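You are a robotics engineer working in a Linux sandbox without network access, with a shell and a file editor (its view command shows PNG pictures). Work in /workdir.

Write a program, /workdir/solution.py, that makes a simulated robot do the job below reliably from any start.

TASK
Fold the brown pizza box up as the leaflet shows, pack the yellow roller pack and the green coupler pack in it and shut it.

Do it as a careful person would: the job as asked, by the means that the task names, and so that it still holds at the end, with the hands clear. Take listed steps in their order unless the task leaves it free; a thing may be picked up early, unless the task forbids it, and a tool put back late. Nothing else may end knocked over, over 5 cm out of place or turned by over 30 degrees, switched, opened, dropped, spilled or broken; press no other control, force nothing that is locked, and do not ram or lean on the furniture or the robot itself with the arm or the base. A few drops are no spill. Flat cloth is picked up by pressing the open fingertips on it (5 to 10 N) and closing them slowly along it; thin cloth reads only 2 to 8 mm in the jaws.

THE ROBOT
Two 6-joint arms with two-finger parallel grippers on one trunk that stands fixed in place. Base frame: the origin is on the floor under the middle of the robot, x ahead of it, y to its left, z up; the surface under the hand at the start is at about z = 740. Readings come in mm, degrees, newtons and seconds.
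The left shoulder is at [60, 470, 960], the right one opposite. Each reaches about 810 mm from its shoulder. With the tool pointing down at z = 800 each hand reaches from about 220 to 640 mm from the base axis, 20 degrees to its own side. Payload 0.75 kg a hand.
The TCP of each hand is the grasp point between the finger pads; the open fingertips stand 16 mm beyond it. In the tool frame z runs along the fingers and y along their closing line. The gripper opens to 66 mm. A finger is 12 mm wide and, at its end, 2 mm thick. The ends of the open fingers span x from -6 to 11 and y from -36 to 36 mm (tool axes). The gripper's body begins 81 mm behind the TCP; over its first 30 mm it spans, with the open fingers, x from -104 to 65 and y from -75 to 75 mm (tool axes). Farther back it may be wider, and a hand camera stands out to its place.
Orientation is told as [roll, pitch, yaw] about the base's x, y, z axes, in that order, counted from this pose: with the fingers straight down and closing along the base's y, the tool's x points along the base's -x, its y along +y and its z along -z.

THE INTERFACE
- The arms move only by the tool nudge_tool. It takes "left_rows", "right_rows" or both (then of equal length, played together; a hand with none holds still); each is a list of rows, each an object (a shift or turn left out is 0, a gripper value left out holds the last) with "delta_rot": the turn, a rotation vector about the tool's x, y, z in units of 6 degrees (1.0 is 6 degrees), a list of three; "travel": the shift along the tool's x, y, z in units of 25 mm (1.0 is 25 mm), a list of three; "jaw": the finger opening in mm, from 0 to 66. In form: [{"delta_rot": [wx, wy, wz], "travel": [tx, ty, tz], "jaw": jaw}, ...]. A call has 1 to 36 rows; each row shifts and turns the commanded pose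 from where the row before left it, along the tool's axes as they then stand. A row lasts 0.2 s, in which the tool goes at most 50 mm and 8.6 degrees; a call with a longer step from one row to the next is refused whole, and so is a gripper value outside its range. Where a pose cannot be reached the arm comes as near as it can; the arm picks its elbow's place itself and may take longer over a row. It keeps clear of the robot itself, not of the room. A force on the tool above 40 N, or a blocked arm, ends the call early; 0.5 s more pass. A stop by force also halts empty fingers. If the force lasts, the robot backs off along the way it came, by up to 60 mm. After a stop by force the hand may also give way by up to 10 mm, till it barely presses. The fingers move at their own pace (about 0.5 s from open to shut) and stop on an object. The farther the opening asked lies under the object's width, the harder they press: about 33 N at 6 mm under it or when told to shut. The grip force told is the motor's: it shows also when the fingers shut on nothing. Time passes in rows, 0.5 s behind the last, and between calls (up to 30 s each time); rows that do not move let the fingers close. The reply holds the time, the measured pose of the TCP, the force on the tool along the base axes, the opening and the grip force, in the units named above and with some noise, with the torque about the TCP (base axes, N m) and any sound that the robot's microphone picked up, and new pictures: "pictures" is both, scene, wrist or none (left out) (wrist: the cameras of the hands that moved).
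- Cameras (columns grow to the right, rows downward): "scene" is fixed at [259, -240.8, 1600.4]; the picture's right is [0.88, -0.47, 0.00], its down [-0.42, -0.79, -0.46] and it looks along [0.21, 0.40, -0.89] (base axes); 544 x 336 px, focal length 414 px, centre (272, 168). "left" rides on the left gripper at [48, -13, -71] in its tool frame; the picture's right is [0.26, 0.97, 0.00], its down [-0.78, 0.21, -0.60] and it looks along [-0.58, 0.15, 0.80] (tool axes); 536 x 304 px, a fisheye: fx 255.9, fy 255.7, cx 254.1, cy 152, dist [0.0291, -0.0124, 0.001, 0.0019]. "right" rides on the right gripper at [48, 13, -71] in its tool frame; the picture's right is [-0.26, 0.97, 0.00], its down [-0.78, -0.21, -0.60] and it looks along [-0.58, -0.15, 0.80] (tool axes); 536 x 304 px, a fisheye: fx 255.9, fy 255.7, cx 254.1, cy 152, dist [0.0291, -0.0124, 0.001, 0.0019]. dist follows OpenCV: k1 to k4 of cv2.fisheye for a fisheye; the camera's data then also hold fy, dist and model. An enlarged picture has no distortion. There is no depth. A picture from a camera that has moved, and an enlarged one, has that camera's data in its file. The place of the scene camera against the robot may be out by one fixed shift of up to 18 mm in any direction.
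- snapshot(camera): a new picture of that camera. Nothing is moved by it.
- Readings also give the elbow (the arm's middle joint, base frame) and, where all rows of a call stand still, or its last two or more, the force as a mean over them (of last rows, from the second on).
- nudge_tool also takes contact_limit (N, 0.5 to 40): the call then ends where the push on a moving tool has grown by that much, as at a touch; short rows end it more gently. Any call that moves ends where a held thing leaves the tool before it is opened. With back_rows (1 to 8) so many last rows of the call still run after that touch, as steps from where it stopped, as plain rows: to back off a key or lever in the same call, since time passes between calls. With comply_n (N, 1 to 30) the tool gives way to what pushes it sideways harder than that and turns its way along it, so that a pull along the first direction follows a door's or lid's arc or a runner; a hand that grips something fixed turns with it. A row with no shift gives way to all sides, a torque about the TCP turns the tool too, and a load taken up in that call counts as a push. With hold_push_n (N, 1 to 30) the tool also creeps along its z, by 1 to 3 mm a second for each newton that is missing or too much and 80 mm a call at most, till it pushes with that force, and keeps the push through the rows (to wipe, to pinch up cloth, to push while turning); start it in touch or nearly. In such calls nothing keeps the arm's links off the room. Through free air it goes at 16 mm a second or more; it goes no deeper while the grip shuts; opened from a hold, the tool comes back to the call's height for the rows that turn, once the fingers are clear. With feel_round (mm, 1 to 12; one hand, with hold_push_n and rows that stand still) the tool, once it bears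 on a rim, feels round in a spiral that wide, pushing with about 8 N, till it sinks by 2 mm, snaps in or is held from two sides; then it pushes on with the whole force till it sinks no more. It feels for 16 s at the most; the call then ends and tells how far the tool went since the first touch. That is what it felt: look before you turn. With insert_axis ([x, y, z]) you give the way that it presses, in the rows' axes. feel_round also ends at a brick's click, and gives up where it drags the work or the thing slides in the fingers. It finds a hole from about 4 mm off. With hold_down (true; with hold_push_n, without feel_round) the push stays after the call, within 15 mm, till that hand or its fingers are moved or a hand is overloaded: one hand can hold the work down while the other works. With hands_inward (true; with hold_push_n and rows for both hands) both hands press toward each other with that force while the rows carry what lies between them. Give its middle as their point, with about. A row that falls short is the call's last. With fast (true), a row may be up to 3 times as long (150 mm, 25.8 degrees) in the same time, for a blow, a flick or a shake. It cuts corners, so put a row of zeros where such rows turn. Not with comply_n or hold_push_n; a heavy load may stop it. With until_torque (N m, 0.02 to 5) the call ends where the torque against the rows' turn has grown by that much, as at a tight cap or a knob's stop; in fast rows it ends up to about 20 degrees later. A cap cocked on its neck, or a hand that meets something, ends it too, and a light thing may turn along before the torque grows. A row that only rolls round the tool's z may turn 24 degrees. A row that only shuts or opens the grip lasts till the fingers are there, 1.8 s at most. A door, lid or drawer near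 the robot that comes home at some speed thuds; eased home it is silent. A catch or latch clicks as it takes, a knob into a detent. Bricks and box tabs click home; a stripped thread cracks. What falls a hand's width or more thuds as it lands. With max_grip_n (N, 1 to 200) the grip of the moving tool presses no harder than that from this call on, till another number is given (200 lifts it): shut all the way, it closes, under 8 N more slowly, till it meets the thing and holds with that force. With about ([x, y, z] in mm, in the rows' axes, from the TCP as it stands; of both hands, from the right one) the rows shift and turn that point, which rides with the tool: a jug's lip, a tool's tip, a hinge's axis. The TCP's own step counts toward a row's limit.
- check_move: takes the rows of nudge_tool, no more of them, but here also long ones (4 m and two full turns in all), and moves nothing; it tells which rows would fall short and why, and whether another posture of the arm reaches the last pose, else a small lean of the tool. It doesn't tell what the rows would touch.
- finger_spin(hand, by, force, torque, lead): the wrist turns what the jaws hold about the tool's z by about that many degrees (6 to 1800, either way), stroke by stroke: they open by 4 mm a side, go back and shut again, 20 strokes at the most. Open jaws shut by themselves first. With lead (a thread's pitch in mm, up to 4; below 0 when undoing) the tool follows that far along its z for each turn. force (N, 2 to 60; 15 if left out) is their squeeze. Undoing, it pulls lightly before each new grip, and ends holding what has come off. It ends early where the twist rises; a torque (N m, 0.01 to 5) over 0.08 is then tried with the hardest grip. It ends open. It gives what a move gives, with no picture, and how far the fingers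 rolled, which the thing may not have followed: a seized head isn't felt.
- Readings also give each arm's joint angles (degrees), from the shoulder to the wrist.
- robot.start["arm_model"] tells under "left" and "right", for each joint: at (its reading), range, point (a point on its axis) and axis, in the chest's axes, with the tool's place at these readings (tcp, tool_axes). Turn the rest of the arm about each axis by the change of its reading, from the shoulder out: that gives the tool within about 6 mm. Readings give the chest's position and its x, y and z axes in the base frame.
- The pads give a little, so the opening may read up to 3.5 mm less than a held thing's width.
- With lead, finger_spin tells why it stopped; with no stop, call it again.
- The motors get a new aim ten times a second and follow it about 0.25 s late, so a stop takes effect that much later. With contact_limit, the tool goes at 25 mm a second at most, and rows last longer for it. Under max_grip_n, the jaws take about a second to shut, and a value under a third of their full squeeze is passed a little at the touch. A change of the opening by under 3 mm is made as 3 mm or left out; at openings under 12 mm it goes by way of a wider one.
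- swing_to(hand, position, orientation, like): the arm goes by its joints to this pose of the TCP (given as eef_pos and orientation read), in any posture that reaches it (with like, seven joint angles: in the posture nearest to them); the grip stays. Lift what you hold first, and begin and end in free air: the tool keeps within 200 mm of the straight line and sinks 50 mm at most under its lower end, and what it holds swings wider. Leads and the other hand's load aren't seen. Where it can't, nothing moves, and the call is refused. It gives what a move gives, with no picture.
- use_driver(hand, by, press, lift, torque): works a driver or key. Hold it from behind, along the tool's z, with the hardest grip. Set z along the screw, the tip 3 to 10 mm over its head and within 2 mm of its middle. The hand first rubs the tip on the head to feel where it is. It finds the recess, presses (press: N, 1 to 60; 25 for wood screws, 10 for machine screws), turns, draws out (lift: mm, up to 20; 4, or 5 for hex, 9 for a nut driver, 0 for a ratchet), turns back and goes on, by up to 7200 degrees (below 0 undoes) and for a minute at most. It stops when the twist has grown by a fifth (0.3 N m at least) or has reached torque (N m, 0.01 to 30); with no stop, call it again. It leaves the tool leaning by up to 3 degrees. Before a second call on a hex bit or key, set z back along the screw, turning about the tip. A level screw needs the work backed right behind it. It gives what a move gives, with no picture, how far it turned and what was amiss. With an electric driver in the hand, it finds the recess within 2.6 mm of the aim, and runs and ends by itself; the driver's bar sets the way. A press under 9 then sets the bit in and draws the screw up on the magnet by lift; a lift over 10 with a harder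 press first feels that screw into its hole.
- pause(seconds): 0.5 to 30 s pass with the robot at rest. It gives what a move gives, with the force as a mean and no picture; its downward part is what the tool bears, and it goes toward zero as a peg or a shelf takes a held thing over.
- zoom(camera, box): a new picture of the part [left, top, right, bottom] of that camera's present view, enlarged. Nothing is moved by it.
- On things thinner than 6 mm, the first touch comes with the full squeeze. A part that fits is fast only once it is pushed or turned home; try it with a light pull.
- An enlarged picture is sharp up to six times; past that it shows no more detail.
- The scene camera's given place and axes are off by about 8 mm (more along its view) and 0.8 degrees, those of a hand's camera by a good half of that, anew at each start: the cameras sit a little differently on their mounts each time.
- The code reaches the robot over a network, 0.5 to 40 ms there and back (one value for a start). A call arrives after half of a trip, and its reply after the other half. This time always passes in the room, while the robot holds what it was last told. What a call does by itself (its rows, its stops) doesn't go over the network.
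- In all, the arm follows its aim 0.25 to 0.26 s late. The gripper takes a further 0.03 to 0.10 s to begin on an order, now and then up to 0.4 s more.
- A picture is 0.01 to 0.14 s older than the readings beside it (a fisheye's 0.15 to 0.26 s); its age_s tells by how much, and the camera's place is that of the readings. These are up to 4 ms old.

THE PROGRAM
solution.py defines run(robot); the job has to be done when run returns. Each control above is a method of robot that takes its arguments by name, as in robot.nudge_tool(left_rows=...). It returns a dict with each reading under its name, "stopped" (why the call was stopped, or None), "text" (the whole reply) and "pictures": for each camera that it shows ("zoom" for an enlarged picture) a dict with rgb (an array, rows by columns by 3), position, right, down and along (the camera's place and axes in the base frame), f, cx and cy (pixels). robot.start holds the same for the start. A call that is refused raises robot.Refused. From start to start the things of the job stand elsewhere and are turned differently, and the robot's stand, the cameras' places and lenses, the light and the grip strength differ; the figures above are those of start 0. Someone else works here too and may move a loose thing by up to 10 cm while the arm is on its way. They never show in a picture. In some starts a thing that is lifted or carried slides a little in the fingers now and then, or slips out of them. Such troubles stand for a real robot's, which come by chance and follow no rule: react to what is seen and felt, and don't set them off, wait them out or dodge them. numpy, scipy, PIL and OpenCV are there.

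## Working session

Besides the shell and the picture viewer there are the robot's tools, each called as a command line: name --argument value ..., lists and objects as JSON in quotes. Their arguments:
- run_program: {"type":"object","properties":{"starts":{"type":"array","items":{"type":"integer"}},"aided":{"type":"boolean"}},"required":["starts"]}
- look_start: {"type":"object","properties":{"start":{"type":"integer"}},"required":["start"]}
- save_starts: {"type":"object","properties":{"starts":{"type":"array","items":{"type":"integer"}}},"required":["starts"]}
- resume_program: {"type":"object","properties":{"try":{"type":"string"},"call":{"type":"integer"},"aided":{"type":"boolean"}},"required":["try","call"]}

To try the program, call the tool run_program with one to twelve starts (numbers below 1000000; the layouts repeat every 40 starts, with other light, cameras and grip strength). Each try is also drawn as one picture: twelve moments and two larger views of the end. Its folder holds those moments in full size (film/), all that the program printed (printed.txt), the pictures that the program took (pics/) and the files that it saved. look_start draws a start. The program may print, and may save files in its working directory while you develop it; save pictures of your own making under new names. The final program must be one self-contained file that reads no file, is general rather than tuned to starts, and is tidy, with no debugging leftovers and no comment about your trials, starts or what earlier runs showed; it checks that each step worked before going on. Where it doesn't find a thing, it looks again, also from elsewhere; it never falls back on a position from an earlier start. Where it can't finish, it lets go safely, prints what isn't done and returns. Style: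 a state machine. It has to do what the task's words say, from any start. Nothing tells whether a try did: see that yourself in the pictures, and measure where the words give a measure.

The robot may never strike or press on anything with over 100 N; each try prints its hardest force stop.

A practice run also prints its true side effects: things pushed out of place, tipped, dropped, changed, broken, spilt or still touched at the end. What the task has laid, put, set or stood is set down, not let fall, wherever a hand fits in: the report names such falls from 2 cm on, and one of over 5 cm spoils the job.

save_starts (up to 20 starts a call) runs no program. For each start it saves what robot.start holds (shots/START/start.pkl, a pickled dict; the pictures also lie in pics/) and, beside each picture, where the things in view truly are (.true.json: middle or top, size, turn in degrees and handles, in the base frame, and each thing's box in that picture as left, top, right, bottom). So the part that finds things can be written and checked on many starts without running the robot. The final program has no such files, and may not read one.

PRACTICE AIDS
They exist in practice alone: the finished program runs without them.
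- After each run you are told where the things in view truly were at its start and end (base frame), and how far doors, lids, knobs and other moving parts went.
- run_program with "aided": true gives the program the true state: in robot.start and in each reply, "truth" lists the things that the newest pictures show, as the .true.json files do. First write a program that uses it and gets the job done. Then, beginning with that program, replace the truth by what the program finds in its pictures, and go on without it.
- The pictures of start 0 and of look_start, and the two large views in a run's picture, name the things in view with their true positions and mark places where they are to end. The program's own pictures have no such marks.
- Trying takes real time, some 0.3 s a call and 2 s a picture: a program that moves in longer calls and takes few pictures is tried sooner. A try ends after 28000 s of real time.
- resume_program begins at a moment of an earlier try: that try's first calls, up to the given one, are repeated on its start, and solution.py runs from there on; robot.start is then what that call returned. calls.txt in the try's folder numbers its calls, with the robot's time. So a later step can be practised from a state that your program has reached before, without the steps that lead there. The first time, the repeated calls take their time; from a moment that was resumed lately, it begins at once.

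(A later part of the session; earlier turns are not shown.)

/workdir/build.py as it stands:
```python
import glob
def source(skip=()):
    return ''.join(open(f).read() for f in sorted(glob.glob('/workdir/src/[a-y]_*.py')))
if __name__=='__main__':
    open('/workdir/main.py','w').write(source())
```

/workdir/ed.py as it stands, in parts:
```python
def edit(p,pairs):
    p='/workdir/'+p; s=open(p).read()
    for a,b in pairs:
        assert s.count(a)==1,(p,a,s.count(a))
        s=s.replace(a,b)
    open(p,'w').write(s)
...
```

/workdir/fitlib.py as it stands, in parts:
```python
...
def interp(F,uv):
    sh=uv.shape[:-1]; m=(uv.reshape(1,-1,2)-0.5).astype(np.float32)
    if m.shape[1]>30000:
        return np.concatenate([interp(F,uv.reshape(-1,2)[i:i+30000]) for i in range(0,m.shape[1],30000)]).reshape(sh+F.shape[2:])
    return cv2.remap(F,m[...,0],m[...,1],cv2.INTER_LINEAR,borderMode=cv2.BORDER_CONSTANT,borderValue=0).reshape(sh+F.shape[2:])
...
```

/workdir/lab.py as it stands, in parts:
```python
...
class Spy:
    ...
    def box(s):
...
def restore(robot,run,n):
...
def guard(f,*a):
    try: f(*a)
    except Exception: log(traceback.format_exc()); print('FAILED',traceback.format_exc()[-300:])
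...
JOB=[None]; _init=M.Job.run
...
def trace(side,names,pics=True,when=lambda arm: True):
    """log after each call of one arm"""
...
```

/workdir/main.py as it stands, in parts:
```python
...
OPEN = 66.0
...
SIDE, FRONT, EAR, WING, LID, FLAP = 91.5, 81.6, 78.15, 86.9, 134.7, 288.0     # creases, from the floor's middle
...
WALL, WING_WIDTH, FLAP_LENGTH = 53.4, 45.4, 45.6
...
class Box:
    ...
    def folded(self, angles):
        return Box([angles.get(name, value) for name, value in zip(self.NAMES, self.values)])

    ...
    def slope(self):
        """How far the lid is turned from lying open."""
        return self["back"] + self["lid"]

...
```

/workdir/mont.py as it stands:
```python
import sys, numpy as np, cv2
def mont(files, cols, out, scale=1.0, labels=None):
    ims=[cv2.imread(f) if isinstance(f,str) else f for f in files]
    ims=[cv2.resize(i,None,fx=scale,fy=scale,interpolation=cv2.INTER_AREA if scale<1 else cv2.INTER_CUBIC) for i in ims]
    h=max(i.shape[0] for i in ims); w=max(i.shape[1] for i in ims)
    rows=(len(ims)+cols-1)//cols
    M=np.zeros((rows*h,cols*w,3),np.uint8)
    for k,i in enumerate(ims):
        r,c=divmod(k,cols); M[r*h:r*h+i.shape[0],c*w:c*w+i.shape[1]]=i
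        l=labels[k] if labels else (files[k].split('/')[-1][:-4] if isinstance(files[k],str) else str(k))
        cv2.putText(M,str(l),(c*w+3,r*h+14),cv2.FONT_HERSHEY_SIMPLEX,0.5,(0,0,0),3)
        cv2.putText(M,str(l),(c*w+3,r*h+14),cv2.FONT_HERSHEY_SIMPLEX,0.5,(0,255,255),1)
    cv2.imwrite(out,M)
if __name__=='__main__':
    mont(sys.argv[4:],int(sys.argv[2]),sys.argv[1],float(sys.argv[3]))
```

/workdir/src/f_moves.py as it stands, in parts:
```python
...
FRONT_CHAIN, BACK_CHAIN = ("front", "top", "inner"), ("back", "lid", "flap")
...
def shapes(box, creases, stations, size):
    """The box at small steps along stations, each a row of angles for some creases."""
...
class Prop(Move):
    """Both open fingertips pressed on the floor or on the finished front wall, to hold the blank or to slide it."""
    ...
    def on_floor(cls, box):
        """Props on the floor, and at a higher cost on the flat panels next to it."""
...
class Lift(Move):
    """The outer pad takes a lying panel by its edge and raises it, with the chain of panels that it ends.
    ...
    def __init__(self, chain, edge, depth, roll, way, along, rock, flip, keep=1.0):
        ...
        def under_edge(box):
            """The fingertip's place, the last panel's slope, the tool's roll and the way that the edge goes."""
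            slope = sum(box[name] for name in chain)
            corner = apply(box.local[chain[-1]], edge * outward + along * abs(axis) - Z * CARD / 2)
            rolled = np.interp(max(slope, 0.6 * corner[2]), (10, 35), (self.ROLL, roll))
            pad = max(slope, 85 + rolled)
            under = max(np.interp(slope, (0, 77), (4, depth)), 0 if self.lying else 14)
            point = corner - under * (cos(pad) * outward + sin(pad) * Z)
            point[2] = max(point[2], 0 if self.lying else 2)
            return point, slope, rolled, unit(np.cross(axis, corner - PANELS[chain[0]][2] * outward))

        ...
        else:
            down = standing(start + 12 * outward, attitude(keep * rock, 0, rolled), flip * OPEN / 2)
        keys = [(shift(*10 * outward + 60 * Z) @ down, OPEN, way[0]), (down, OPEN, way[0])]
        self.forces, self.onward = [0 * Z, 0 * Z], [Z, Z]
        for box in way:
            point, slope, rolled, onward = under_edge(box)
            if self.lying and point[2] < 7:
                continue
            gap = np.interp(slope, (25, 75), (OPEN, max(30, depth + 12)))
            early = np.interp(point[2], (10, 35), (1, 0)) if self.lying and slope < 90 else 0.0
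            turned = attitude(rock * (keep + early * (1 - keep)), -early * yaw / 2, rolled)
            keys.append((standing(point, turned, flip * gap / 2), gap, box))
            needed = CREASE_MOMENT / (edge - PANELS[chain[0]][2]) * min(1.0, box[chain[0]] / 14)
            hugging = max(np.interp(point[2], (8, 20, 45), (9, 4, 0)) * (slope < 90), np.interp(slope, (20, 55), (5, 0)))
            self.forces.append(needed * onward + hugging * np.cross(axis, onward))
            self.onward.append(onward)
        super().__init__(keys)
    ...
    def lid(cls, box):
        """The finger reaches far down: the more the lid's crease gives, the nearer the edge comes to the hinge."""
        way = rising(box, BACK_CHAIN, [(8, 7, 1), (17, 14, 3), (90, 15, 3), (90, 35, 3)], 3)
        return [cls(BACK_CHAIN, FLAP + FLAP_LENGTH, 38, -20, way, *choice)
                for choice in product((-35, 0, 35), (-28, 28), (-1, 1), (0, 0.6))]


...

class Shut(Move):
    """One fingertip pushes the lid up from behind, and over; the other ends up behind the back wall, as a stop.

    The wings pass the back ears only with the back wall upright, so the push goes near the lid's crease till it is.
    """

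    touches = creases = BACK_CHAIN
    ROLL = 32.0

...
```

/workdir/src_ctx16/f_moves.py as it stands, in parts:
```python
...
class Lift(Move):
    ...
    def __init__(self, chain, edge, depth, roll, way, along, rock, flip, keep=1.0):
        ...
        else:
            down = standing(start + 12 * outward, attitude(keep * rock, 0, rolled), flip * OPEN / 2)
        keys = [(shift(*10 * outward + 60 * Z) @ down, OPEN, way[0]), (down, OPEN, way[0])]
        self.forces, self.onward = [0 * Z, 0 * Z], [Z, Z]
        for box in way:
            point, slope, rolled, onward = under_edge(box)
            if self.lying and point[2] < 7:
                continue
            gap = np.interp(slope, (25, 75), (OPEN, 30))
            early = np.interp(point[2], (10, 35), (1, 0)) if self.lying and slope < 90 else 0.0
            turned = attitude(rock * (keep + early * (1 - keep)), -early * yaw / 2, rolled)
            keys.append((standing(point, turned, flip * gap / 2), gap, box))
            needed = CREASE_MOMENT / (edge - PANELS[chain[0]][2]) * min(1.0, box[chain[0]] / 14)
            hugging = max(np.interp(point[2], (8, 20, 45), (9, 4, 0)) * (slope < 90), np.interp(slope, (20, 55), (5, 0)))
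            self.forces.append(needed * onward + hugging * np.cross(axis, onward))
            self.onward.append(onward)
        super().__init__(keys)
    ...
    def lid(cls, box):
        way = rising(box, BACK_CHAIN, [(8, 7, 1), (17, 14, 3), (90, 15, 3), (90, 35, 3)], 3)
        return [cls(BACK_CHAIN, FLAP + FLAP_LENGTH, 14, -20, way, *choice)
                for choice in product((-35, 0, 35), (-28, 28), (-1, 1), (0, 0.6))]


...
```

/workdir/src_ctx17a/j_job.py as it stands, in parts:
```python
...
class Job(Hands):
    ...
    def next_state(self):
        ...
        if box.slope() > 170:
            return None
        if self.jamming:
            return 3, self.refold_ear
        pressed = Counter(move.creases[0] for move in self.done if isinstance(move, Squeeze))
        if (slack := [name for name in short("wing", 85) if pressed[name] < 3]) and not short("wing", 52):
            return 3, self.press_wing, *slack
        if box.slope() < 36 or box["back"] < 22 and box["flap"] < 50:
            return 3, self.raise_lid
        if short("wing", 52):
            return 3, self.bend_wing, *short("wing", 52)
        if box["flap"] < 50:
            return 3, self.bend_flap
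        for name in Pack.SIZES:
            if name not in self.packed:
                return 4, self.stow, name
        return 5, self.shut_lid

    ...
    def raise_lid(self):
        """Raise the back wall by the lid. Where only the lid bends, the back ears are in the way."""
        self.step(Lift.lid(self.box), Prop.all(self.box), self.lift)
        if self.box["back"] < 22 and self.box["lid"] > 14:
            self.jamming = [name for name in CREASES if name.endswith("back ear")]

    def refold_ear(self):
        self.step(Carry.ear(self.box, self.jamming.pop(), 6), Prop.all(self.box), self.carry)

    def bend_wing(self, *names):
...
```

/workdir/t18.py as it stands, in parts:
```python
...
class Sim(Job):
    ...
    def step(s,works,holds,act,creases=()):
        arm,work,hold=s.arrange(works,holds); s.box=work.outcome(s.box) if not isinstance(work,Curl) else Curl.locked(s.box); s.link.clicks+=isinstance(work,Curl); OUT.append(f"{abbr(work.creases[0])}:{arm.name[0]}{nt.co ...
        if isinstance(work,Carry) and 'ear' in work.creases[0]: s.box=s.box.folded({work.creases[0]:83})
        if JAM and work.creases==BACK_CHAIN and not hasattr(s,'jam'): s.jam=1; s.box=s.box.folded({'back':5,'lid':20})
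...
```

```bash
cd /workdir; grep " T " runs/106_start83/log.txt | cut -c1-190; ls runs/106_start83/pk* | tr '\n' ' '
```

```text
   T 455 11 tip [  7.2 317.3  66. ] z [ 0.3 -1.3 -9.9] lag [-1.5  0.2 -1.4] g 65.8 F [1.8 0.4 3.7] back=-0 lid=0 flap=-0 FBE=88 NBE=92
   T 457 3 tip [  8.  306.9  16.8] z [ 0.2 -1.4 -9.9] lag [-2.3  0.6 -2.2] g 65.8 F [0.2 0.7 3.6] back=-0 lid=0 flap=-0 FBE=88 NBE=92
   T 459 1 tip [  6.  306.9  13.5] z [ 0.3 -1.4 -9.9] lag [-0.4  0.6  1.1] g 65.8 F [1.1 0.3 1.9] back=-0 lid=0 flap=-0 FBE=88 NBE=92
   T 461 1 tip [  3.  307.2  14.2] z [ 0.2 -1.4 -9.9] lag [2.7 0.4 0.4] g 65.8 F [-1.3 -0.4 -6.6] back=-0 lid=0 flap=-0 FBE=88 NBE=92
   T 463 6 tip [  2.8 308.5   4.4] z [ 0.2 -1.4 -9.9] lag [ 2.9 -1.   0.2] g 65.9 F [-6.   1.7 17. ] back=-0 lid=0 flap=-0 FBE=88 NBE=92
   T 465 5 tip [  3.5 308.7   4.2] z [ 0.1 -1.4 -9.9] lag [ 2.2 -8.2  0.2] g 65.9 F [-16.1  16.3  22. ] back=0 lid=-0 flap=-0 FBE=88 NBE=92
   T 467 12 tip [ 10.  304.1   8.3] z [-4.2 -2.4 -8.7] lag [-4.4 -3.6 -1.2] g 65.9 F [-8.5 14.   9.7] back=0 lid=-0 flap=-0 FBE=88 NBE=92
   T 469 6 tip [  3.  301.7   8.5] z [-4.6 -1.4 -8.8] lag [-5.8 -1.5 -1.4] g 65.9 F [-6.5 13.4  8. ] back=0 lid=-0 flap=0 FBE=88 NBE=92
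   T 471 4 tip [  2.6 302.   13.2] z [-4.7 -1.3 -8.8] lag [-5.5 -1.9 -0. ] g 65.9 F [ 7.9  8.9 -6.4] back=0 lid=1 flap=0 FBE=88 NBE=92
   T 473 10 tip [  3.1 298.4  50.9] z [ 0.1 -3.1 -9.5] lag [-3.1 -5.  -0.1] g 65.9 F [ 7.9  5.1 -2.2] back=4 lid=7 flap=1 FBE=88 NBE=92
   T 475 8 tip [  2.5 288.6  89.4] z [ 0.1 -3.5 -9.4] lag [-2.5 -9.4 -0.9] g 65.9 F [-1.7  9.6 -4.2] back=6 lid=15 flap=6 FBE=88 NBE=92
   T 477 8 tip [  3.6 265.4 128.3] z [ 0.2 -3.5 -9.4] lag [-3.6 -7.2 -4.6] g 64.0 F [-3.8  9.9 -0.9] back=-0 lid=35 flap=8 FBE=88 NBE=92
   T 479 9 tip [  3.8 229.9 167.4] z [ 0.2 -3.6 -9.3] lag [-3.8 -3.3 -8. ] g 59.4 F [-2.5  6.5  1. ] back=-0 lid=50 flap=9 FBE=88 NBE=92
   T 481 12 tip [  3.9 190.1 192.5] z [ 0.2 -3.5 -9.4] lag [-3.9 -2.8 -4.6] g 53.8 F [-6.8  5.8  5.5] back=-0 lid=65 flap=7 FBE=88 NBE=92
   T 483 9 tip [  1.3 147.1 206.5] z [ 0.  -3.6 -9.3] lag [-1.3 -0.8 -0.6] g 50.7 F [-4.5  5.4 -0.6] back=1 lid=78 flap=5 FBE=88 NBE=92
   T 485 8 tip [ -2.8 102.1 217.4] z [-0.1 -3.6 -9.3] lag [2.8 2.5 0.3] g 50.7 F [-7.   5.9 -1.7] back=-0 lid=30 flap=1 FBE=88 NBE=92
   T 487 8 tip [ -2.2  58.8 221.5] z [-0.1 -3.5 -9.4] lag [2.2 2.2 1.3] g 50.7 F [-7.1  7.9 -2. ] back=-0 lid=30 flap=1 FBE=88 NBE=92
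   T 489 8 tip [ -1.8  17.5 216.2] z [-0.1 -3.4 -9.4] lag [1.8 0.  2.7] g 50.7 F [-6.8  7.9 -1.3] back=-0 lid=30 flap=1? FBE=88 NBE=92
   T 491 8 tip [ -1.3 -10.8 205.1] z [-0.1 -3.4 -9.4] lag [ 1.3 -1.8  2.7] g 50.7 F [-6.5  7.8 -1.5] back=-0 lid=30 flap=1? FBE=88 NBE=92
   T 493 6 tip [ -0.9 -31.9 192.8] z [-0.1 -3.4 -9.4] lag [ 0.9 -1.4  2.8] g 50.7 F [-6.6  9.9 -0.9] back=-0 lid=30 flap=1? FBE=88 NBE=92
   T 495 3 tip [ -1.3 -33.3 192.8] z [-0.1 -3.4 -9.4] lag [ 1.3 -0.   2.9] g 50.7 F [-7.6  8.3 -1.8] back=-0 lid=30 flap=1? FBE=88 NBE=92
   T 497 3 tip [ -1.  -33.5 192.7] z [-0.1 -3.4 -9.4] lag [1.  0.2 2.9] g 50.7 F [-3.3  4.6 -0.3] back=-0 lid=30 flap=1? FBE=88 NBE=92
   T 499 3 tip [  0.8 -32.4 192.3] z [ 0.  -3.4 -9.4] lag [-0.8 -0.9  3.4] g 50.7 F [-2.8  4.9 -0.6] back=-0 lid=30 flap=1? FBE=88 NBE=92
   T 501 3 tip [  0.8 -32.6 192.4] z [ 0.  -3.4 -9.4] lag [-0.8 -0.7  3.2] g 50.7 F [-6.5  8.8 -2.2] back=-0 lid=30 flap=1? FBE=88 NBE=92
   T 503 3 tip [  0.9 -32.9 192.5] z [ 0.  -3.4 -9.4] lag [-0.9 -0.4  3.1] g 50.7 F [-3.3  4.2 -1.3] back=-0 lid=30 flap=1? FBE=88 NBE=92
   T 505 25 tip [ -0.1 188.8 190.1] z [ 0.  -3.4 -9.4] lag [ 0.1 -1.5 -2.3] g 53.8 F [ 8.3 -3.6  0.4] back=-0 lid=30 flap=1 FBE=88 NBE=92
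   T 507 4 tip [ -0.4 207.7 228.9] z [-0.  -3.4 -9.4] lag [ 0.4 -3.3  0.5] g 53.8 F [ 0.2 -0.4 -5.6] back=-0 lid=30 flap=1 FBE=88 NBE=92
runs/106_start83/pk0455.png runs/106_start83/pk0457.png runs/106_start83/pk0459.png runs/106_start83/pk0461.png runs/106_start83/pk0463.png runs/106_start83/pk0465.png runs/106_start83/pk0467.png runs/106_start83/pk0469.png runs/106_start83/pk0471.png runs/106_start83/pk0473.png runs/106_start83/pk0475.png runs/106_start83/pk0477.png runs/106_start83/pk0479.png runs/106_start83/pk0481.png runs/106_start83/pk0483.png runs/106_start83/pk0485.png runs/106_start83/pk0487.png runs/106_start83/pk0489.png runs/106_start83/pk0491.png runs/106_start83/pk0493.png runs/106_start83/pk0495.png runs/106_start83/pk0497.png runs/106_start83/pk0499.png runs/106_start83/pk0501.png runs/106_start83/pk0503.png runs/106_start83/pk0505.png runs/106_start83/pk0507.png 
```

```bash
cd /workdir; for f in runs/0[89]*/log.txt runs/10*/log.txt; do python3 - "$f" <<'E'
import sys,re
t=open(sys.argv[1]).read().split('\n== ')
out=[]
for s in t:
    if re.match(r'(== )?\d+ raise_lid',s):
        l=[x for x in s.split('\n') if 'look' in x and 'flap=' in x]
        if l:
            v=re.findall(r'(back|lid|flap)=(-?\d+)',l[-1].split('|')[-1]); out.append('/'.join(x[1] for x in v))
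if out: print(sys.argv[1][5:-8],' '.join(out[:4]),end=' ; ')
E
done; echo
```

```text
091_start1 2/17/1 2/20/1 2/22/1 2/24/1 ; 091_start12 10/24/1 10/27/1 10/26/1 10/27/1 ; 091_start14 42/15/2 43/16/1 ; 091_start22 12/19/1 11/19/1 13/20/1 13/20/1 ; 091_start3 38/23/2 42/12/1 ; 091_start33 6/19/1 6/22/1 6/23/1 5/24/1 ; 091_start7 43/15/2 44/16/1 ; 091_start9 43/15/2 43/14/1 28/25/1 ; 093_start0 42/15/1 43/16/1 ; 093_start1 43/16/2 44/16/1 ; 093_start12 44/16/2 ; 093_start18 44/16/2 43/16/1 ; 093_start21 44/16/2 43/16/1 ; 093_start22 44/16/2 44/17/1 ; 093_start26 43/16/2 43/16/2 ; 093_start29 43/16/2 43/16/1 ; 093_start33 43/15/2 43/15/1 ; 093_start35 43/15/2 43/16/1 ; 093_start39 43/16/2 43/16/1 ; 093_start5 44/16/2 43/16/1 ; 098_start64 43/16/3 43/16/-1 ; 098_start81 39/20/-0 39/21/-8 ; 098_start83 8/18/2 8/19/2 8/19/2 8/18/2 ; 098_start87 42/17/-2 44/16/-9 ; 098_start89 41/18/0 41/21/-10 ; 098_start90 41/18/1 40/20/-4 ; 102_start83 29/36/1 31/24/23 ; 105_start83 -0/24/1 -0/31/1 -0/34/1 -0/37/1 ; 
```

```bash
cd /workdir; python3 - <<'E'
from ed import edit
edit('src/f_moves.py',[
('''            under = max(np.interp(slope, (0, 77), (4, depth)), 0 if self.lying else 14)
''','''            under = max(np.interp(slope, (0, 40, 77), (4, min(depth, 8.5), depth)), 0 if self.lying else 14)
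'''),
('''        """The finger reaches far down: the more the lid's crease gives, the nearer the edge comes to the hinge."""
''','''        """The finger ends far down: the more the lid's crease gives, the nearer the edge comes to the hinge."""
'''),
])
E
python3 build.py; cat solution.py | tail -3
```

```text
    job=restore(robot,'098_start83/',443); JOB[0]=job; OPT.update(override=False,verbose=False)
    trace('left',['back','lid','flap','far back ear','near back ear'],when=lambda a: a.holder is not None)
    guard(job.raise_lid)
```

resume_program --try "098_start83" --call 443 --aided true

```text
start 83: the program ran to its end; ended at 835 s after 75 calls; force stops 0; side effects: none; picture: runs/107_start83/film.png
truly, at the start (base frame, mm): brown pizza box middle [411.0, 91.0, 741.0], turned 18.0 degrees; yellow roller pack middle [291.0, -223.0, 757.0], turned -97.0 degrees; brown pizza box inside top [410.0, 92.0, 743.0], turned 18.0 degrees; green coupler pack middle [400.0, -237.0, 757.0], turned -97.0 degrees; brown pizza box left side middle [298.0, 55.0, 741.0], turned to 0.0 degrees (shut 90.0, open 0.0); brown pizza box left back ear middle [266.0, 157.0, 741.0], turned to 0.0 degrees (shut 90.0, open 0.0); brown pizza box left front ear middle [331.0, -48.0, 741.0], turned to -0.0 degrees (shut 90.0, open 0.0); brown pizza box back wall middle [378.0, 194.0, 741.0], turned to -0.0 degrees (shut 90.0, open 0.0); brown pizza box front wall middle [444.0, -12.0, 741.0], turned to -0.0 degrees (shut 90.0, open 0.0); small plywood board middle [345.0, -230.0, 744.0], turned -97.0 degrees; brown pizza box wall top middle [453.0, -41.0, 741.0], turned to -0.0 degrees (shut 90.0, open 0.0); brown pizza box inner wall middle [462.0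, -69.0, 741.0], turned to -0.0 degrees (shut 90.0, open 0.0); brown pizza box right side middle [524.0, 127.0, 741.0], turned to 0.0 degrees (shut 90.0, open 0.0); brown pizza box left lid wing middle [243.0, 262.0, 741.0], turned to 0.0 degrees (shut 90.0, open 0.0); brown pizza box right back ear middle [491.0, 229.0, 741.0], turned to 0.0 degrees (shut 90.0, open 0.0); brown pizza box lid middle [346.0, 292.0, 741.0], turned to 0.0 degrees (shut 90.0, open 0.0)
truly, at the end (base frame, mm): brown pizza box middle [361.0, 59.0, 741.0], turned 1.0 degrees; yellow roller pack middle [291.0, -223.0, 757.0], turned -97.0 degrees; brown pizza box inside top [361.0, 61.0, 743.0], turned 1.0 degrees; green coupler pack middle [400.0, -237.0, 757.0], turned -97.0 degrees; brown pizza box lid flap middle [358.0, 342.0, 837.0], turned to 1.3 degrees (shut 90.0, open 0.0); small plywood board middle [345.0, -230.0, 744.0], turned -97.0 degrees; brown pizza box lid middle [359.0, 259.0, 784.0], turned to 29.1 degrees (shut 90.0, open 0.0); brown pizza box right lid wing middle [467.0, 263.0, 786.0], turned to 0.0 degrees (shut 90.0, open 0.0); brown pizza box wall top middle [362.0, -19.0, 795.0], turned to 90.0 degrees (shut 90.0, open 0.0); cross coupler middle [545.0, -385.0, 753.0], turned -45.0 degrees; brown pizza box left lid wing middle [252.0, 261.0, 786.0], turned to 0.1 degrees (shut 90.0, open 0.0); brown pizza box front wall middle [362.0, -23.0, 768.0], turned to 89.5 degrees (shut 90.0, open 0.0); brown pizza box inner wall middle [362.0, -15.0, 768.0], turned to 89.2 degrees (shut 90.0, open 0.0); teal gear motor middle [545.0, -486.0, 758.0], turned -90.0 degrees; brown pizza box right back ear middle [423.0, 139.0, 768.0], turned to 88.5 degrees (shut 90.0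, open 0.0); brown pizza box back wall middle [360.0, 167.0, 743.0], turned to 2.7 degrees (shut 90.0, open 0.0)
truly, parts that move: brown pizza box left side turns from 90 (shut) to 0 (open) degrees: 0 at the start, 0 to 90 on the way, 90 at the end; brown pizza box left back ear turns from 90 (shut) to 0 (open) degrees: 0 at the start, 0 to 92.5 on the way, 92.4 at the end; brown pizza box left front ear turns from 90 (shut) to 0 (open) degrees: -0 at the start, -0 to 89.6 on the way, 89.6 at the end; brown pizza box back wall turns from 90 (shut) to 0 (open) degrees: -0 at the start, -0 to 19.5 on the way, 2.7 at the end; brown pizza box front wall turns from 90 (shut) to 0 (open) degrees: -0 at the start, -0 to 90.6 on the way, 89.5 at the end; brown pizza box wall top turns from 90 (shut) to 0 (open) degrees: -0 at the start, -0 to 90 on the way, 90 at the end; brown pizza box inner wall turns from 90 (shut) to 0 (open) degrees: -0 at the start, -0 to 89.2 on the way, 89.2 at the end; brown pizza box right side turns from 90 (shut) to 0 (open) degrees: 0 at the start, 0 to 89.3 on the way, 89.3 at the end
```

```bash
cd /workdir; grep " T " runs/107_start83/log.txt | cut -c1-190 | sed -n 9,22p; python3 mont.py view/m2.png 4 0.7 $(ls runs/107_start83/pk* | sed -n 10,17p)
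```

```text
   T 471 4 tip [ -0.8 299.9  12. ] z [-4.7 -1.2 -8.8] lag [-2.1  0.3  1.5] g 65.9 F [ 6.7  7.5 -6.2] back=1 lid=2 flap=-0 FBE=88 NBE=92
   T 473 10 tip [  0.8 295.3  54.1] z [-0.  -3.  -9.5] lag [-0.8 -0.2  0.7] g 65.9 F [ 3.4  3.4 -4.8] back=6 lid=7 flap=0 FBE=88 NBE=92
   T 475 8 tip [ -0.2 283.4  96.5] z [-0.  -3.4 -9.4] lag [ 0.2 -0.7 -0.5] g 65.9 F [-1.   5.5 -5.9] back=11 lid=13 flap=2 FBE=88 NBE=92
   T 477 9 tip [ -0.3 264.2 134.8] z [ 0.1 -3.4 -9.4] lag [ 0.3 -0.8 -0.2] g 63.4 F [ 1.4  2.2 -4.4] back=15 lid=20 flap=3 FBE=88 NBE=92
   T 479 9 tip [ -0.6 232.9 168.7] z [ 0.1 -3.4 -9.4] lag [ 0.6 -2.1 -0.2] g 57.6 F [-0.6  2.5 -6.2] back=17 lid=31 flap=3 FBE=88 NBE=92
   T 481 10 tip [ -0.5 191.9 191.1] z [ 0.1 -3.4 -9.4] lag [ 0.5 -2.1  2.1] g 54.7 F [-6.2  4.3 -1.3] back=18 lid=45 flap=3 FBE=88 NBE=92
   T 483 9 tip [ -1.2 145.9 206.3] z [ 0.1 -3.5 -9.4] lag [1.2 0.9 1.1] g 51.8 F [-6.9  5.6 -3.4] back=18 lid=60 flap=3 FBE=88 NBE=92
   T 485 8 tip [ -0.4 102.1 215.2] z [ 0.  -3.5 -9.4] lag [0.4 2.5 2.5] g 49.0 F [-8.4  6.4 -3.1] back=20 lid=72 flap=3 FBE=88 NBE=92 tilt=1
   T 487 8 tip [ -1.5  60.4 221.1] z [ 0.  -3.5 -9.4] lag [1.5 0.7 1.7] g 49.0 F [-7.1  7.8 -3.8] back=19 lid=84 flap=3 FBE=88 NBE=92 tilt=1
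   T 489 8 tip [ -1.8  14.3 216.4] z [-0.  -3.4 -9.4] lag [1.8 3.2 2.5] g 48.8 F [-7.9  7.8 -3.2] back=3 lid=29 flap=3 FBE=88 NBE=92
   T 491 8 tip [ -1.  -11.4 205. ] z [ 0.  -3.3 -9.4] lag [ 1.  -1.2  2.7] g 48.8 F [-6.9  8.7 -1.3] back=3 lid=29 flap=3? FBE=88 NBE=92
   T 493 6 tip [ -2.4 -32.2 193. ] z [ 0.  -3.4 -9.4] lag [ 2.4 -1.1  2.6] g 48.8 F [-6.2  9.2 -2.4] back=3 lid=29 flap=3? FBE=88 NBE=92
   T 495 3 tip [ -2.2 -32.5 192.9] z [ 0.  -3.4 -9.4] lag [ 2.2 -0.8  2.7] g 48.8 F [-6.2  9.1 -0.4] back=3 lid=29 flap=3? FBE=88 NBE=92
   T 497 3 tip [ -2.4 -32.8 193.2] z [ 0.  -3.4 -9.4] lag [ 2.4 -0.5  2.4] g 48.8 F [-6.2  8.3 -0.7] back=3 lid=29 flap=3? FBE=88 NBE=92
```

View /workdir/view/m2.png

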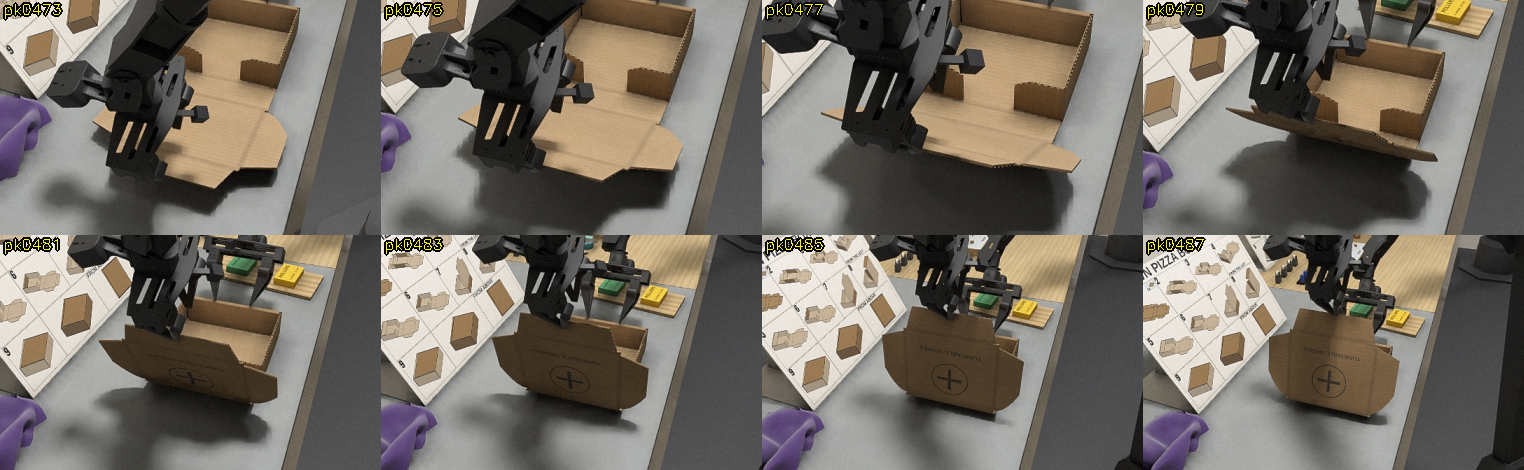

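```bash
cd /workdir; grep -h -A12 "press_wing" runs/09[38]_*/log.txt | grep "Wg=.*back=" | sed 's/.*Wg=\([0-9]*\)[^ ]* back=\(-\?[0-9]*\)[^ ]* lid=\(-\?[0-9]*\).*/\2,\3/' | tr '\n' ' '; echo; grep -h -A12 "press_wing" runs/098_*/log.txt | grep "Wg=.*back=" | sed 's/.*fit//' | tr '\n' ';'; python3 - <<'E'
from ed import edit
edit('src/f_moves.py',[
('''            under = max(np.interp(slope, (0, 40, 77), (4, min(depth, 8.5), depth)), 0 if self.lying else 14)
''','''            under = max(np.interp(slope, (0, 77), (4, depth)), 0 if self.lying else 14)
'''),
('''        """The finger ends far down: the more the lid's crease gives, the nearer the edge comes to the hinge."""
''',''),
('FLAP + FLAP_LENGTH, 38, -20','FLAP + FLAP_LENGTH, 14, -20'),
('(OPEN, max(30, depth + 12))','(OPEN, 30)'),
('''class Shut(Move):''','''class Haul(Carry):
    """The jaws grip the flap and draw the back wall up by it, with the lid's crease pulled straight."""

    def __init__(self, box, *choice):
        super().__init__(box, "flap", *choice, gap=OPEN)
        self.creases = BACK_CHAIN

    @classmethod
    def all(cls, box):
        way = shapes(box, ["back", "lid"], [(box["back"], box["lid"]), (box.slope() + 10, 5), (80, 0)], 10)
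        back = shapes(box, ["back", "lid"], [(80, 0), (40, 16)], 12)
        return [cls(box, np.array([x, FLAP + 27, 0]), heading, flip, way, back)
                for x, heading, flip in product((-30, 0, 30), (50, 70, 90, 110, 130), (-1, 1))]

    def outcome(self, box):
        return box.folded({"back": 40, "lid": 16})


class Shut(Move):'''),
])
edit('src/j_job.py',[
('''            return 3, self.raise_lid
''','''            return 3, self.haul_lid if box["lid"] > 14 else self.raise_lid
'''),
('''        """Raise the back wall by the lid. Where only the lid bends, the back ears are in the way."""
        self.step(Lift.lid(self.box), Prop.all(self.box), self.lift)
        if self.box["back"] < 22 and self.box["lid"] > 14:
''','''        self.step(Lift.lid(self.box), Prop.all(self.box), self.lift)

    def haul_lid(self):
        """Draw the back wall up where only the lid has bent. If it still stays down, the back ears are in the way."""
        self.step(Haul.all(self.box), Prop.on_floor(self.box), self.carry)
        if self.box["back"] < 22:
'''),
])
E
diff src_ctx16/f_moves.py src/f_moves.py | head -70; python3 build.py; sed -n 1,165p src/h_plan.py; cat t18.py
```

```text
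0,4 0,4 0,4 0,4 0,4 0,4 0,4 0,4 0,4 0,4 0,4 0,4 0,4 0,4 0,4 0,3 0,4 0,5 0,4 0,4 0,4 0,3 1,4 0,4 0,3 0,3 0,3 0,3 0,3 0,4 0,4 0,4 0,3 0,4 0,4 0,4 0,3 -0,4 -2,7 -2,7 -1,5 -2,6 -1,5 -2,6 -1,5 -1,5 
  NWg=92 back=0 lid=3;  FWg=89 back=-0 lid=4;  NWg=89 back=-2 lid=7;  FWg=87 back=-2 lid=7;  NWg=92 back=-1 lid=5;  FWg=90 back=-2 lid=6;  NWg=92 back=-1 lid=5;  FWg=90 back=-2 lid=6;  NWg=92 back=-1 lid=5;  FWg=89 back=-1 lid=5;222c222
<             under = np.interp(slope, (0, 77), (4, depth)) if self.lying else max(depth, 14)
---
>             under = max(np.interp(slope, (0, 77), (4, depth)), 0 if self.lying else 14)
386a387,404
> class Haul(Carry):
>     """The jaws grip the flap and draw the back wall up by it, with the lid's crease pulled straight."""
> 
>     def __init__(self, box, *choice):
>         super().__init__(box, "flap", *choice, gap=OPEN)
>         self.creases = BACK_CHAIN
> 
>     @classmethod
>     def all(cls, box):
>         way = shapes(box, ["back", "lid"], [(box["back"], box["lid"]), (box.slope() + 10, 5), (80, 0)], 10)
>         back = shapes(box, ["back", "lid"], [(80, 0), (40, 16)], 12)
>         return [cls(box, np.array([x, FLAP + 27, 0]), heading, flip, way, back)
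>                 for x, heading, flip in product((-30, 0, 30), (50, 70, 90, 110, 130), (-1, 1))]
> 
>     def outcome(self, box):
>         return box.folded({"back": 40, "lid": 16})
> 
> 
388c406,409
<     """One fingertip pushes the lid up from behind, and over; the other ends up behind the back wall, as a stop."""
---
>     """One fingertip pushes the lid up from behind, and over; the other ends up behind the back wall, as a stop.
> 
>     The wings pass the back ears only with the back wall upright, so the push goes near the lid's crease till it is.
>     """
399c420,421
<             depth, side = np.interp(slope, (45, 125, 155, 180), (22, 85, 94, 99)), turn(X, max(slope, 111 - self.ROLL))
---
>             depth = np.interp(slope, (45, 80, 92, 112, 138, 155, 180), (22, 55, 122, 108, 89, 94, 99))
>             side = turn(X, max(slope, 111 - self.ROLL))
404c426
<             self.forces.append(CREASE_MOMENT / (FLAP - LID - depth) * self.onward[-1])
---
>             self.forces.append(CREASE_MOMENT / max(54, FLAP - LID - depth) * self.onward[-1])


# ---------------------------------------------------------------- planning

def frames_of(places):
    x, y, yaw = np.reshape(places, (-1, 3)).T
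    frames = np.tile(shift(z=TABLE), (len(x), 1, 1))
    frames[:, :2] = np.moveaxis([[cos(yaw), -sin(yaw), 0 * x, x], [sin(yaw), cos(yaw), 0 * x, y]], -1, 0)
    return frames


class Planner:
    """Chooses where the box is to lie for a step, which hand works and how, and how the other hand holds the box."""

    COARSE = block(np.arange(270, 501, 12), np.arange(0, 271, 18), np.arange(-36, 37, 9))
    FINE = block(np.arange(270, 501, 6), np.arange(-27, 271, 9), np.arange(-45, 46, 4.5))

    def __init__(self, arms, room):
        self.arms, self.room = arms, room

    def other(self, arm):
        return self.arms[arm is self.arms[0]]

    def rate_move(self, arm, move, frames):
        """The cost of a move for an arm, with the box in each of some frames."""
        costs = arm.strain(frames[:, None] @ move.poses) + move.cost
        able = np.flatnonzero(np.isfinite(costs))
        if len(able):
            costs += move.crowding
        if len(able) and np.isfinite(move.crowding):
            costs[able] += self.room.crowding(carried(frames[able], move.points[move.points[:, 2] < 280]))
            if len(move.footing):
                costs[~self.room.at(self.room.table, carried(frames, move.footing)).all(axis=1)] = np.inf
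        return np.max([costs] + [self.rate_move(arm, later, frames) for later in move.later], axis=0)

    def rate(self, arm, moves, frames):
        return np.array([self.rate_move(arm, move, frames) for move in moves]).reshape(len(moves), len(frames)).T

    @staticmethod
    def pairing(work, hold, side):
        """The cost of a move and a hold together; side is 1 if the left hand works."""
        pose, gap, _ = hold.keys[-1]
        wrists = work.poses[:, :3, 3] - HAND * work.poses[:, :3, 2]
        crossing = (side * (wrists - apply(pose, -HAND * Z))[:, 1]).min()
        if crossing < 20:
            return np.inf
        points = apply(invert(pose), np.vstack([work.points] + [
            shape.cloud[np.isin(FACE_OWNER, work.touches)][::3] for _, _, shape in work.checks[2:]]))
        apart = min(from_body(points).min(), from_fingers(points, gap).min())
        lever = abs(np.cross(work.pushes[0] - hold.spot, work.pushes[1])[2]) if work.pushes else 0.0
        return max(0, 35 - apart) + max(0, 120 - crossing) / 8 + lever / 8 if apart > 12 and lever < 125 else np.inf

    def places(self, box, grid):
        """Where the box may be taken in a straight line, cheapest first, and the cost of taking it there."""
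        def hits(places, margin):
            parts = np.array_split(np.reshape(places, (-1, 3)), 20)
            return np.concatenate([self.room.hits(carried(frames_of(part), outline), margin) for part in parts])

        outline = box.folded({name: max(0, box[name]) for name in CREASES}).skeleton
        places = grid[self.room.at(self.room.table, carried(frames_of(grid), FINE_OUTLINES[0][::3])).all(axis=1)]
        places, shares = places[hits(places, 0) == 0], np.linspace(0.1, 0.9, 9)
        for share in shares:
            places = places[hits(box.place + share * (places - box.place), 0) <= hits(box.place, 0)]
        grazing = np.mean([hits(box.place + share * (places - box.place), 5) > 0 for share in shares], axis=0)
        costs = (10 + np.linalg.norm((places - box.place) * (1, 1, 3), axis=1) / 20 + abs(places[:, 2]) / 12 + 20 * grazing
                 + np.minimum(self.room.crowding(carried(frames_of(places), box.skeleton[::2])), 50) / 2)
        order = np.argsort(costs)
        return np.vstack([box.place, places[order]]), np.r_[abs(box["yaw"]) / 12, costs[order]]

    def plan(self, box, works, holds, patience=0.0, arms=None):
        """The best place (None for the present one), arm, move and hold; patience favours the present place."""
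        best, pairs = (np.inf,), {}
        for grid in (self.COARSE, self.FINE):
            places, detours = self.places(box, grid)
            detours[1:] += patience + 200 * (self.room.snag is not None)
            for chunk, arm in product(np.split(np.arange(len(places)), range(1, len(places), 200)), arms or self.arms):
                if len(chunk) and detours[chunk[0]] < best[0]:
                    best = self.improve(best, arm, works, holds, places[chunk], detours[chunk], pairs)
            if best[0] < 65:
                break
        note("plan", box, best)
        if not np.isfinite(best[0]):
            raise Failure("the hands cannot reach it")
        return (None if np.allclose(best[1], box.place) else best[1], *best[2:])

    def improve(self, best, arm, works, holds, places, detours, pairs):
        """The better of a plan and the best one for an arm at some places."""
        frames = frames_of(places)
        work_costs = self.rate(arm, works, frames) + detours[:, None]
        hopeful = work_costs.min(axis=1) < best[0]
        if not hopeful.any():
            return best
        hold_costs = self.rate(self.other(arm), holds, frames[hopeful]) if holds else np.zeros((hopeful.sum(), 1))
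        totals = work_costs[hopeful, :, None] + hold_costs[:, None, :]
        bounds = totals.min(axis=0)
        for w, h in zip(*np.unravel_index(np.argsort(bounds, axis=None), bounds.shape)):
            if bounds[w, h] >= best[0]:
                break
            if (arm, w, h) not in pairs:
                pairs[arm, w, h] = self.pairing(works[w], holds[h], -arm.side) if holds else 0.0
            if bounds[w, h] + pairs[arm, w, h] < best[0]:
                place = places[hopeful][totals[:, w, h].argmin()]
                best = (bounds[w, h] + pairs[arm, w, h], place, arm, works[w], holds[h] if holds else None)
        return best

    def shifting(self, box, place):
        """How to take the box to a place, or part of the way: the arm, its grip or prop, and the places on the way."""
        moves = [move for side, _ in SIDES if box[side + " wall"] > 65 for move in Carry.wall(box, side)]
        for candidates, share in product((moves, Prop.on_floor(box)), (1, 0.7, 0.45)):
            places = box.place + np.outer(np.linspace(0, share, 4), place - box.place)
            frames = frames_of(places)
            costs = np.array([self.rate(arm, candidates, frames).max(axis=0) for arm in self.arms])
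            if candidates is not moves:
                heading = frames[0, :3, :3].T @ unit((frames[-1] - frames[0])[:3, 3])
                costs += [np.linalg.norm(prop.spot) / 30 + 6 * abs(heading @ prop.poses[1, :3, 1]) for prop in candidates]
            if np.isfinite(costs).any():
                a, k = np.unravel_index(costs.argmin(), costs.shape)
                return self.arms[a], candidates[k], places
        raise Failure("the box cannot be taken to where the hands reach it")

    def fetching(self, box, pack):
        """The arm that takes a pack best, and the ways to set it down that go with its possible grips."""
        picks = [Fetch.pick(box, pack, *choice) for choice in product((0, -12, 12, -24, 24, -34, 34), (-1, 1))]
        costs, arm = min(((self.rate(arm, picks, frames_of([box.place]))[0], arm) for arm in self.arms),
                         key=lambda item: item[0].min())
        puts = []
        for pick, cost in zip(picks, costs):
            for put in Fetch.puts(box, pack, *pick.choice):
                put.cost += cost
                puts.append(put)
        return arm, puts

    def clearance(self, arm, box, path, gap):
        """How near a hand comes to the box, the other arm and the room along a path of joint angles."""
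        other, limbs = self.other(arm), self.other(arm).limbs()[:30]
        things = np.vstack([apply(box.frame(), box.cloud[box.cloud[:, 2] > 6]), apply(other.goal(), hand_points(other.jaw))])
        least = np.inf
        for pose in map(arm.forward, path):
            points, hand = apply(invert(pose), things), apply(pose, hand_points(gap))
            least = min(least, from_body(points).min(), from_fingers(points, gap).min(),
                        from_body(apply(invert(pose), limbs[:, :3])).min() - 35)
            if self.room.hits(hand[hand[:, 2] > TABLE + 32], 5) or hand[:, 2].min() < TABLE + 5:
                least = min(least, 0.0)
        return least

    def route(self, arm, box, pose, gap):
        """The lowest way for a hand to a pose that keeps clear of everything."""
        end, rest = arm.inverse(pose), arm.inverse(arm.rest)
        if not np.isfinite(end).all():
            raise Failure(f"the {arm.name} hand cannot reach far enough")
        widest, tried = max(gap, arm.jaw), []
        wanted = min(25.0, self.clearance(arm, box, [arm.aim, end], widest) - 2)
        for stops, height in product(([end], [rest, end]), (100, 160, 230, 300)):
            path = [q for a, b in zip([arm.aim, *stops], stops) for q in arm.route(a, b, height)]
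            if np.isfinite(path).all():
                tried.append((self.clearance(arm, box, path, widest), path))
                if tried[-1][0] >= wanted:
                    break
        if not tried:
            raise Failure(f"the {arm.name} hand finds no way")
        note("route", arm, wanted, tried)
        return max(tried, key=lambda item: item[0])[1]
"""the whole plan, offline"""
from lab import *
import lab, util
rooms=pickle.load(open('rooms.pkl','rb')); OUT=[]; JAM=int(os.environ.get('JAM',0))
def nt(tag,job,*a):
    if tag=='plan': nt.cost=a[0][0]
M.note=nt
class R:
    Refused=KeyError
    def __init__(s,i): s.start=util.start(i)
class Sim(Job):
    def relocate(s,place):
        arm,move,places=s.planner.shifting(s.box,place); t=[v for k,v in s.T.items() if 'board' in k]+[dict(centre=(0,-900),yaw=0,size=(1,1))]; t=t[0]
        low=s.box.folded({n:max(0,s.box[n]) for n in CREASES}).cloud; low=low[low[:,2]<11]
        P=carried(frames_of(np.linspace(places[0],places[-1],40)),low); q=abs(apply(invert(frame_at(*t['centre'][:2],t['yaw'])),P)[...,:2])-np.array(t['size'][:2])/2
        d=(np.linalg.norm(np.maximum(q,0),axis=-1)+np.minimum(q.max(-1),0)).min()
        if d<6: OUT.append(f'**{d:.0f}**')
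        s.box=s.box.placed(*places[-1]+np.random.randn(3)*((4,4,2.5) if isinstance(move,Prop) else (2,2,1)))
        OUT.append(('slide' if isinstance(move,Prop) else '')+str(tuple(places[-1].round().astype(int).tolist())).replace(' ',''))
    def hover(s,arm,move): return True
    def step(s,works,holds,act,creases=()):
        arm,work,hold=s.arrange(works,holds); s.box=work.outcome(s.box) if not isinstance(work,Curl) else Curl.locked(s.box); s.link.clicks+=isinstance(work,Curl); OUT.append(f"{abbr(work.creases[0])}:{arm.name[0]}{nt.cost:.0f}")
        if isinstance(work,Carry) and 'ear' in work.creases[0]: s.box=s.box.folded({work.creases[0]:83})
        if JAM and work.creases==BACK_CHAIN and not hasattr(s,'jam'): s.jam=1; s.box=s.box.folded({'back':5,'lid':20})
    def stow(s,name):
        t=s.T[name]; pack=Pack(name,(*t['centre'][:2],(t['yaw']+90)%180-90,749)); arm,puts=s.planner.fetching(s.box,pack); s.arrange(puts,[],[arm]); s.packed.append(name); OUT.append(f"{name[0]}:{arm.name[0]}{nt.cost:.0f}")
    def seat_tabs(s): s.arrange([Prop.on_wall(s.box,*c) for c in product((0,12,24),(-1,1))],[]); s.seated=True; OUT.append(f'seat{nt.cost:.0f}')
    def recover(s): raise Stop
def sim(i):
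    job=Sim(R(i)); job.T=util.truth(i); room=Room.__new__(Room); place,room.table,h=rooms[i]; room.heights=dict(h); room.snag=None; cloth=np.float32(h[0]==60)*60; room.heights[0]=np.maximum(h[0]-cloth,-room.grown(-room.grown(cloth,10),25)); job.box=Box().placed(*place); job.planner=Planner(job.arms,room); OUT.clear(); t=time.time(); np.random.seed(i)
    import io,contextlib
    with contextlib.redirect_stdout(io.StringIO()) as f:
        try: job.run()
        except Stop: pass
    print(i,place.astype(int),' '.join(OUT),'' if 'packed and shut' in f.getvalue() else 'XXX '+f.getvalue().strip(),round(time.time()-t),flush=True); return job
if __name__=='__main__':
    for i in map(int,sys.argv[1:]): sim(i)
```

```bash
cd /workdir; grep -n "haul_lid\|class Haul" src/*.py; python3 - <<'E'
from ed import edit
edit('src/f_moves.py',[('''            under = max(np.interp(slope, (0, 77), (4, depth)), 0 if self.lying else 14)
''','''            under = np.interp(slope, (0, 77), (4, depth)) if self.lying else max(depth, 14)
''')])
E
python3 build.py; sed -i 's/if JAM and work.creases==BACK_CHAIN and not hasattr(s,.jam.): s.jam=1; s.box=s.box.folded({.back.:5,.lid.:20})/if JAM and isinstance(work,Lift) and work.creases==BACK_CHAIN: s.box=s.box.folded({"back":6,"lid":17})/' t18.py; grep -n JAM t18.py; (JAM=1 timeout 550 python3 t18.py 3 0 5 > /tmp/a.txt 2>&1 &  JAM=1 timeout 550 python3 t18.py 1 12 22 > /tmp/b.txt 2>&1; wait); cat /tmp/a.txt /tmp/b.txt
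```

```text
src/f_moves.py:387:class Haul(Carry):
src/j_job.py:50:            return 3, self.haul_lid if box["lid"] > 14 else self.raise_lid
src/j_job.py:154:    def haul_lid(self):
4:rooms=pickle.load(open('rooms.pkl','rb')); OUT=[]; JAM=int(os.environ.get('JAM',0))
24:        if JAM and isinstance(work,Lift) and work.creases==BACK_CHAIN: s.box=s.box.folded({"back":6,"lid":17})
3 [411  91  18] NW:r19 FW:l31 NFE:r3 FBE:l8 (318,54,-9) FFE:r5 (342,72,-9) NBE:l26 front:r3 front:r15 seat3 back:l13 back:l3 (342,36,0) NWg:l0 FWg:l13 NWg:l0 FWg:l2 back:l6 back:l0 flap:l2 y:r14 g:r17 back:l29  45
0 [465 232  10] slide(390,234,9) FW:l18 (420,225,-27) NW:l49 FBE:l24 NBE:l27 FFE:l39 NFE:l41 **5** (354,198,0) front:r31 (354,108,0) front:r37 seat2 back:l10 back:l8 FWg:l7 NWg:l10 NWg:l2 FWg:l2 back:l3 back:l8 flap:l2 y:r45 **0** (354,81,0) g:r55 **1** (390,126,0) back:l22  45
5 [459 211  -2] slide(390,180,9) FW:l13 (390,162,27) NW:r39 FBE:l16 (378,162,0) NBE:l13 NFE:l28 (378,216,0) FFE:l24 (354,180,0) front:r12 (354,54,0) front:r10 seat2 back:l11 back:l2 NWg:l2 FWg:l13 NWg:l2 FWg:l2 back:l3 back:l2 flap:l2 y:r16 g:r32 back:l28  43
1 [364 103  28] FW:l21 (390,108,36) NW:r17 NFE:r6 (390,108,0) FBE:l2 NBE:l12 (318,72,-18) FFE:r7 (318,90,-9) front:r15 front:r16 seat3 (402,126,0) back:l4 (342,36,0) back:l0 NWg:l0 FWg:l12 NWg:l0 FWg:l2 back:l7 back:l0 flap:l2 y:r13 (318,0,0) g:r9 back:l32  57
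12 [462  -4  -2] NW:l26 **3** (390,108,18) FW:l21 FBE:l6 NFE:r7 (426,54,-9) NBE:l9 (354,18,0) FFE:r8 (378,36,0) front:r2 front:r10 seat2 back:l6 back:l2 NWg:l2 (390,0,27) FWg:l2 (390,0,0) NWg:l0 FWg:l0 back:l10 back:l0 flap:l4 y:r11 g:r17 back:l22  50
22 [437  95  -1] slide(366,144,9) FW:l11 (390,108,36) NW:r17 NFE:r5 (390,108,0) FBE:l2 NBE:l16 (318,54,-9) FFE:r3 (318,72,-9) front:r15 front:r17 seat3 (390,72,0) back:l5 back:l4 NWg:l3 (378,162,0) FWg:l3 NWg:l2 FWg:l7 back:l3 (342,36,0) back:l0 flap:l2 y:r12 g:r16 back:l30  62
```

```bash
cd /workdir; cat > solution.py <<'E'
import sys; sys.path.insert(0,'/workdir')
from lab import *
def run(robot):
    job=restore(robot,'105_start83/',492); JOB[0]=job; job.jamming=[]; OPT.update(override=False,verbose=False)
    trace('left',['back','lid','flap','far back ear','near back ear'],when=lambda a: a.holder is not None)
    play=job.play
    def slow(arm,move,first,last,**o):
        for k in range(first,last+1,3): play(arm,move,k,min(last,k+2),**o)
    job.play=slow
    guard(job.haul_lid)
E
```

```text
(no output)
```

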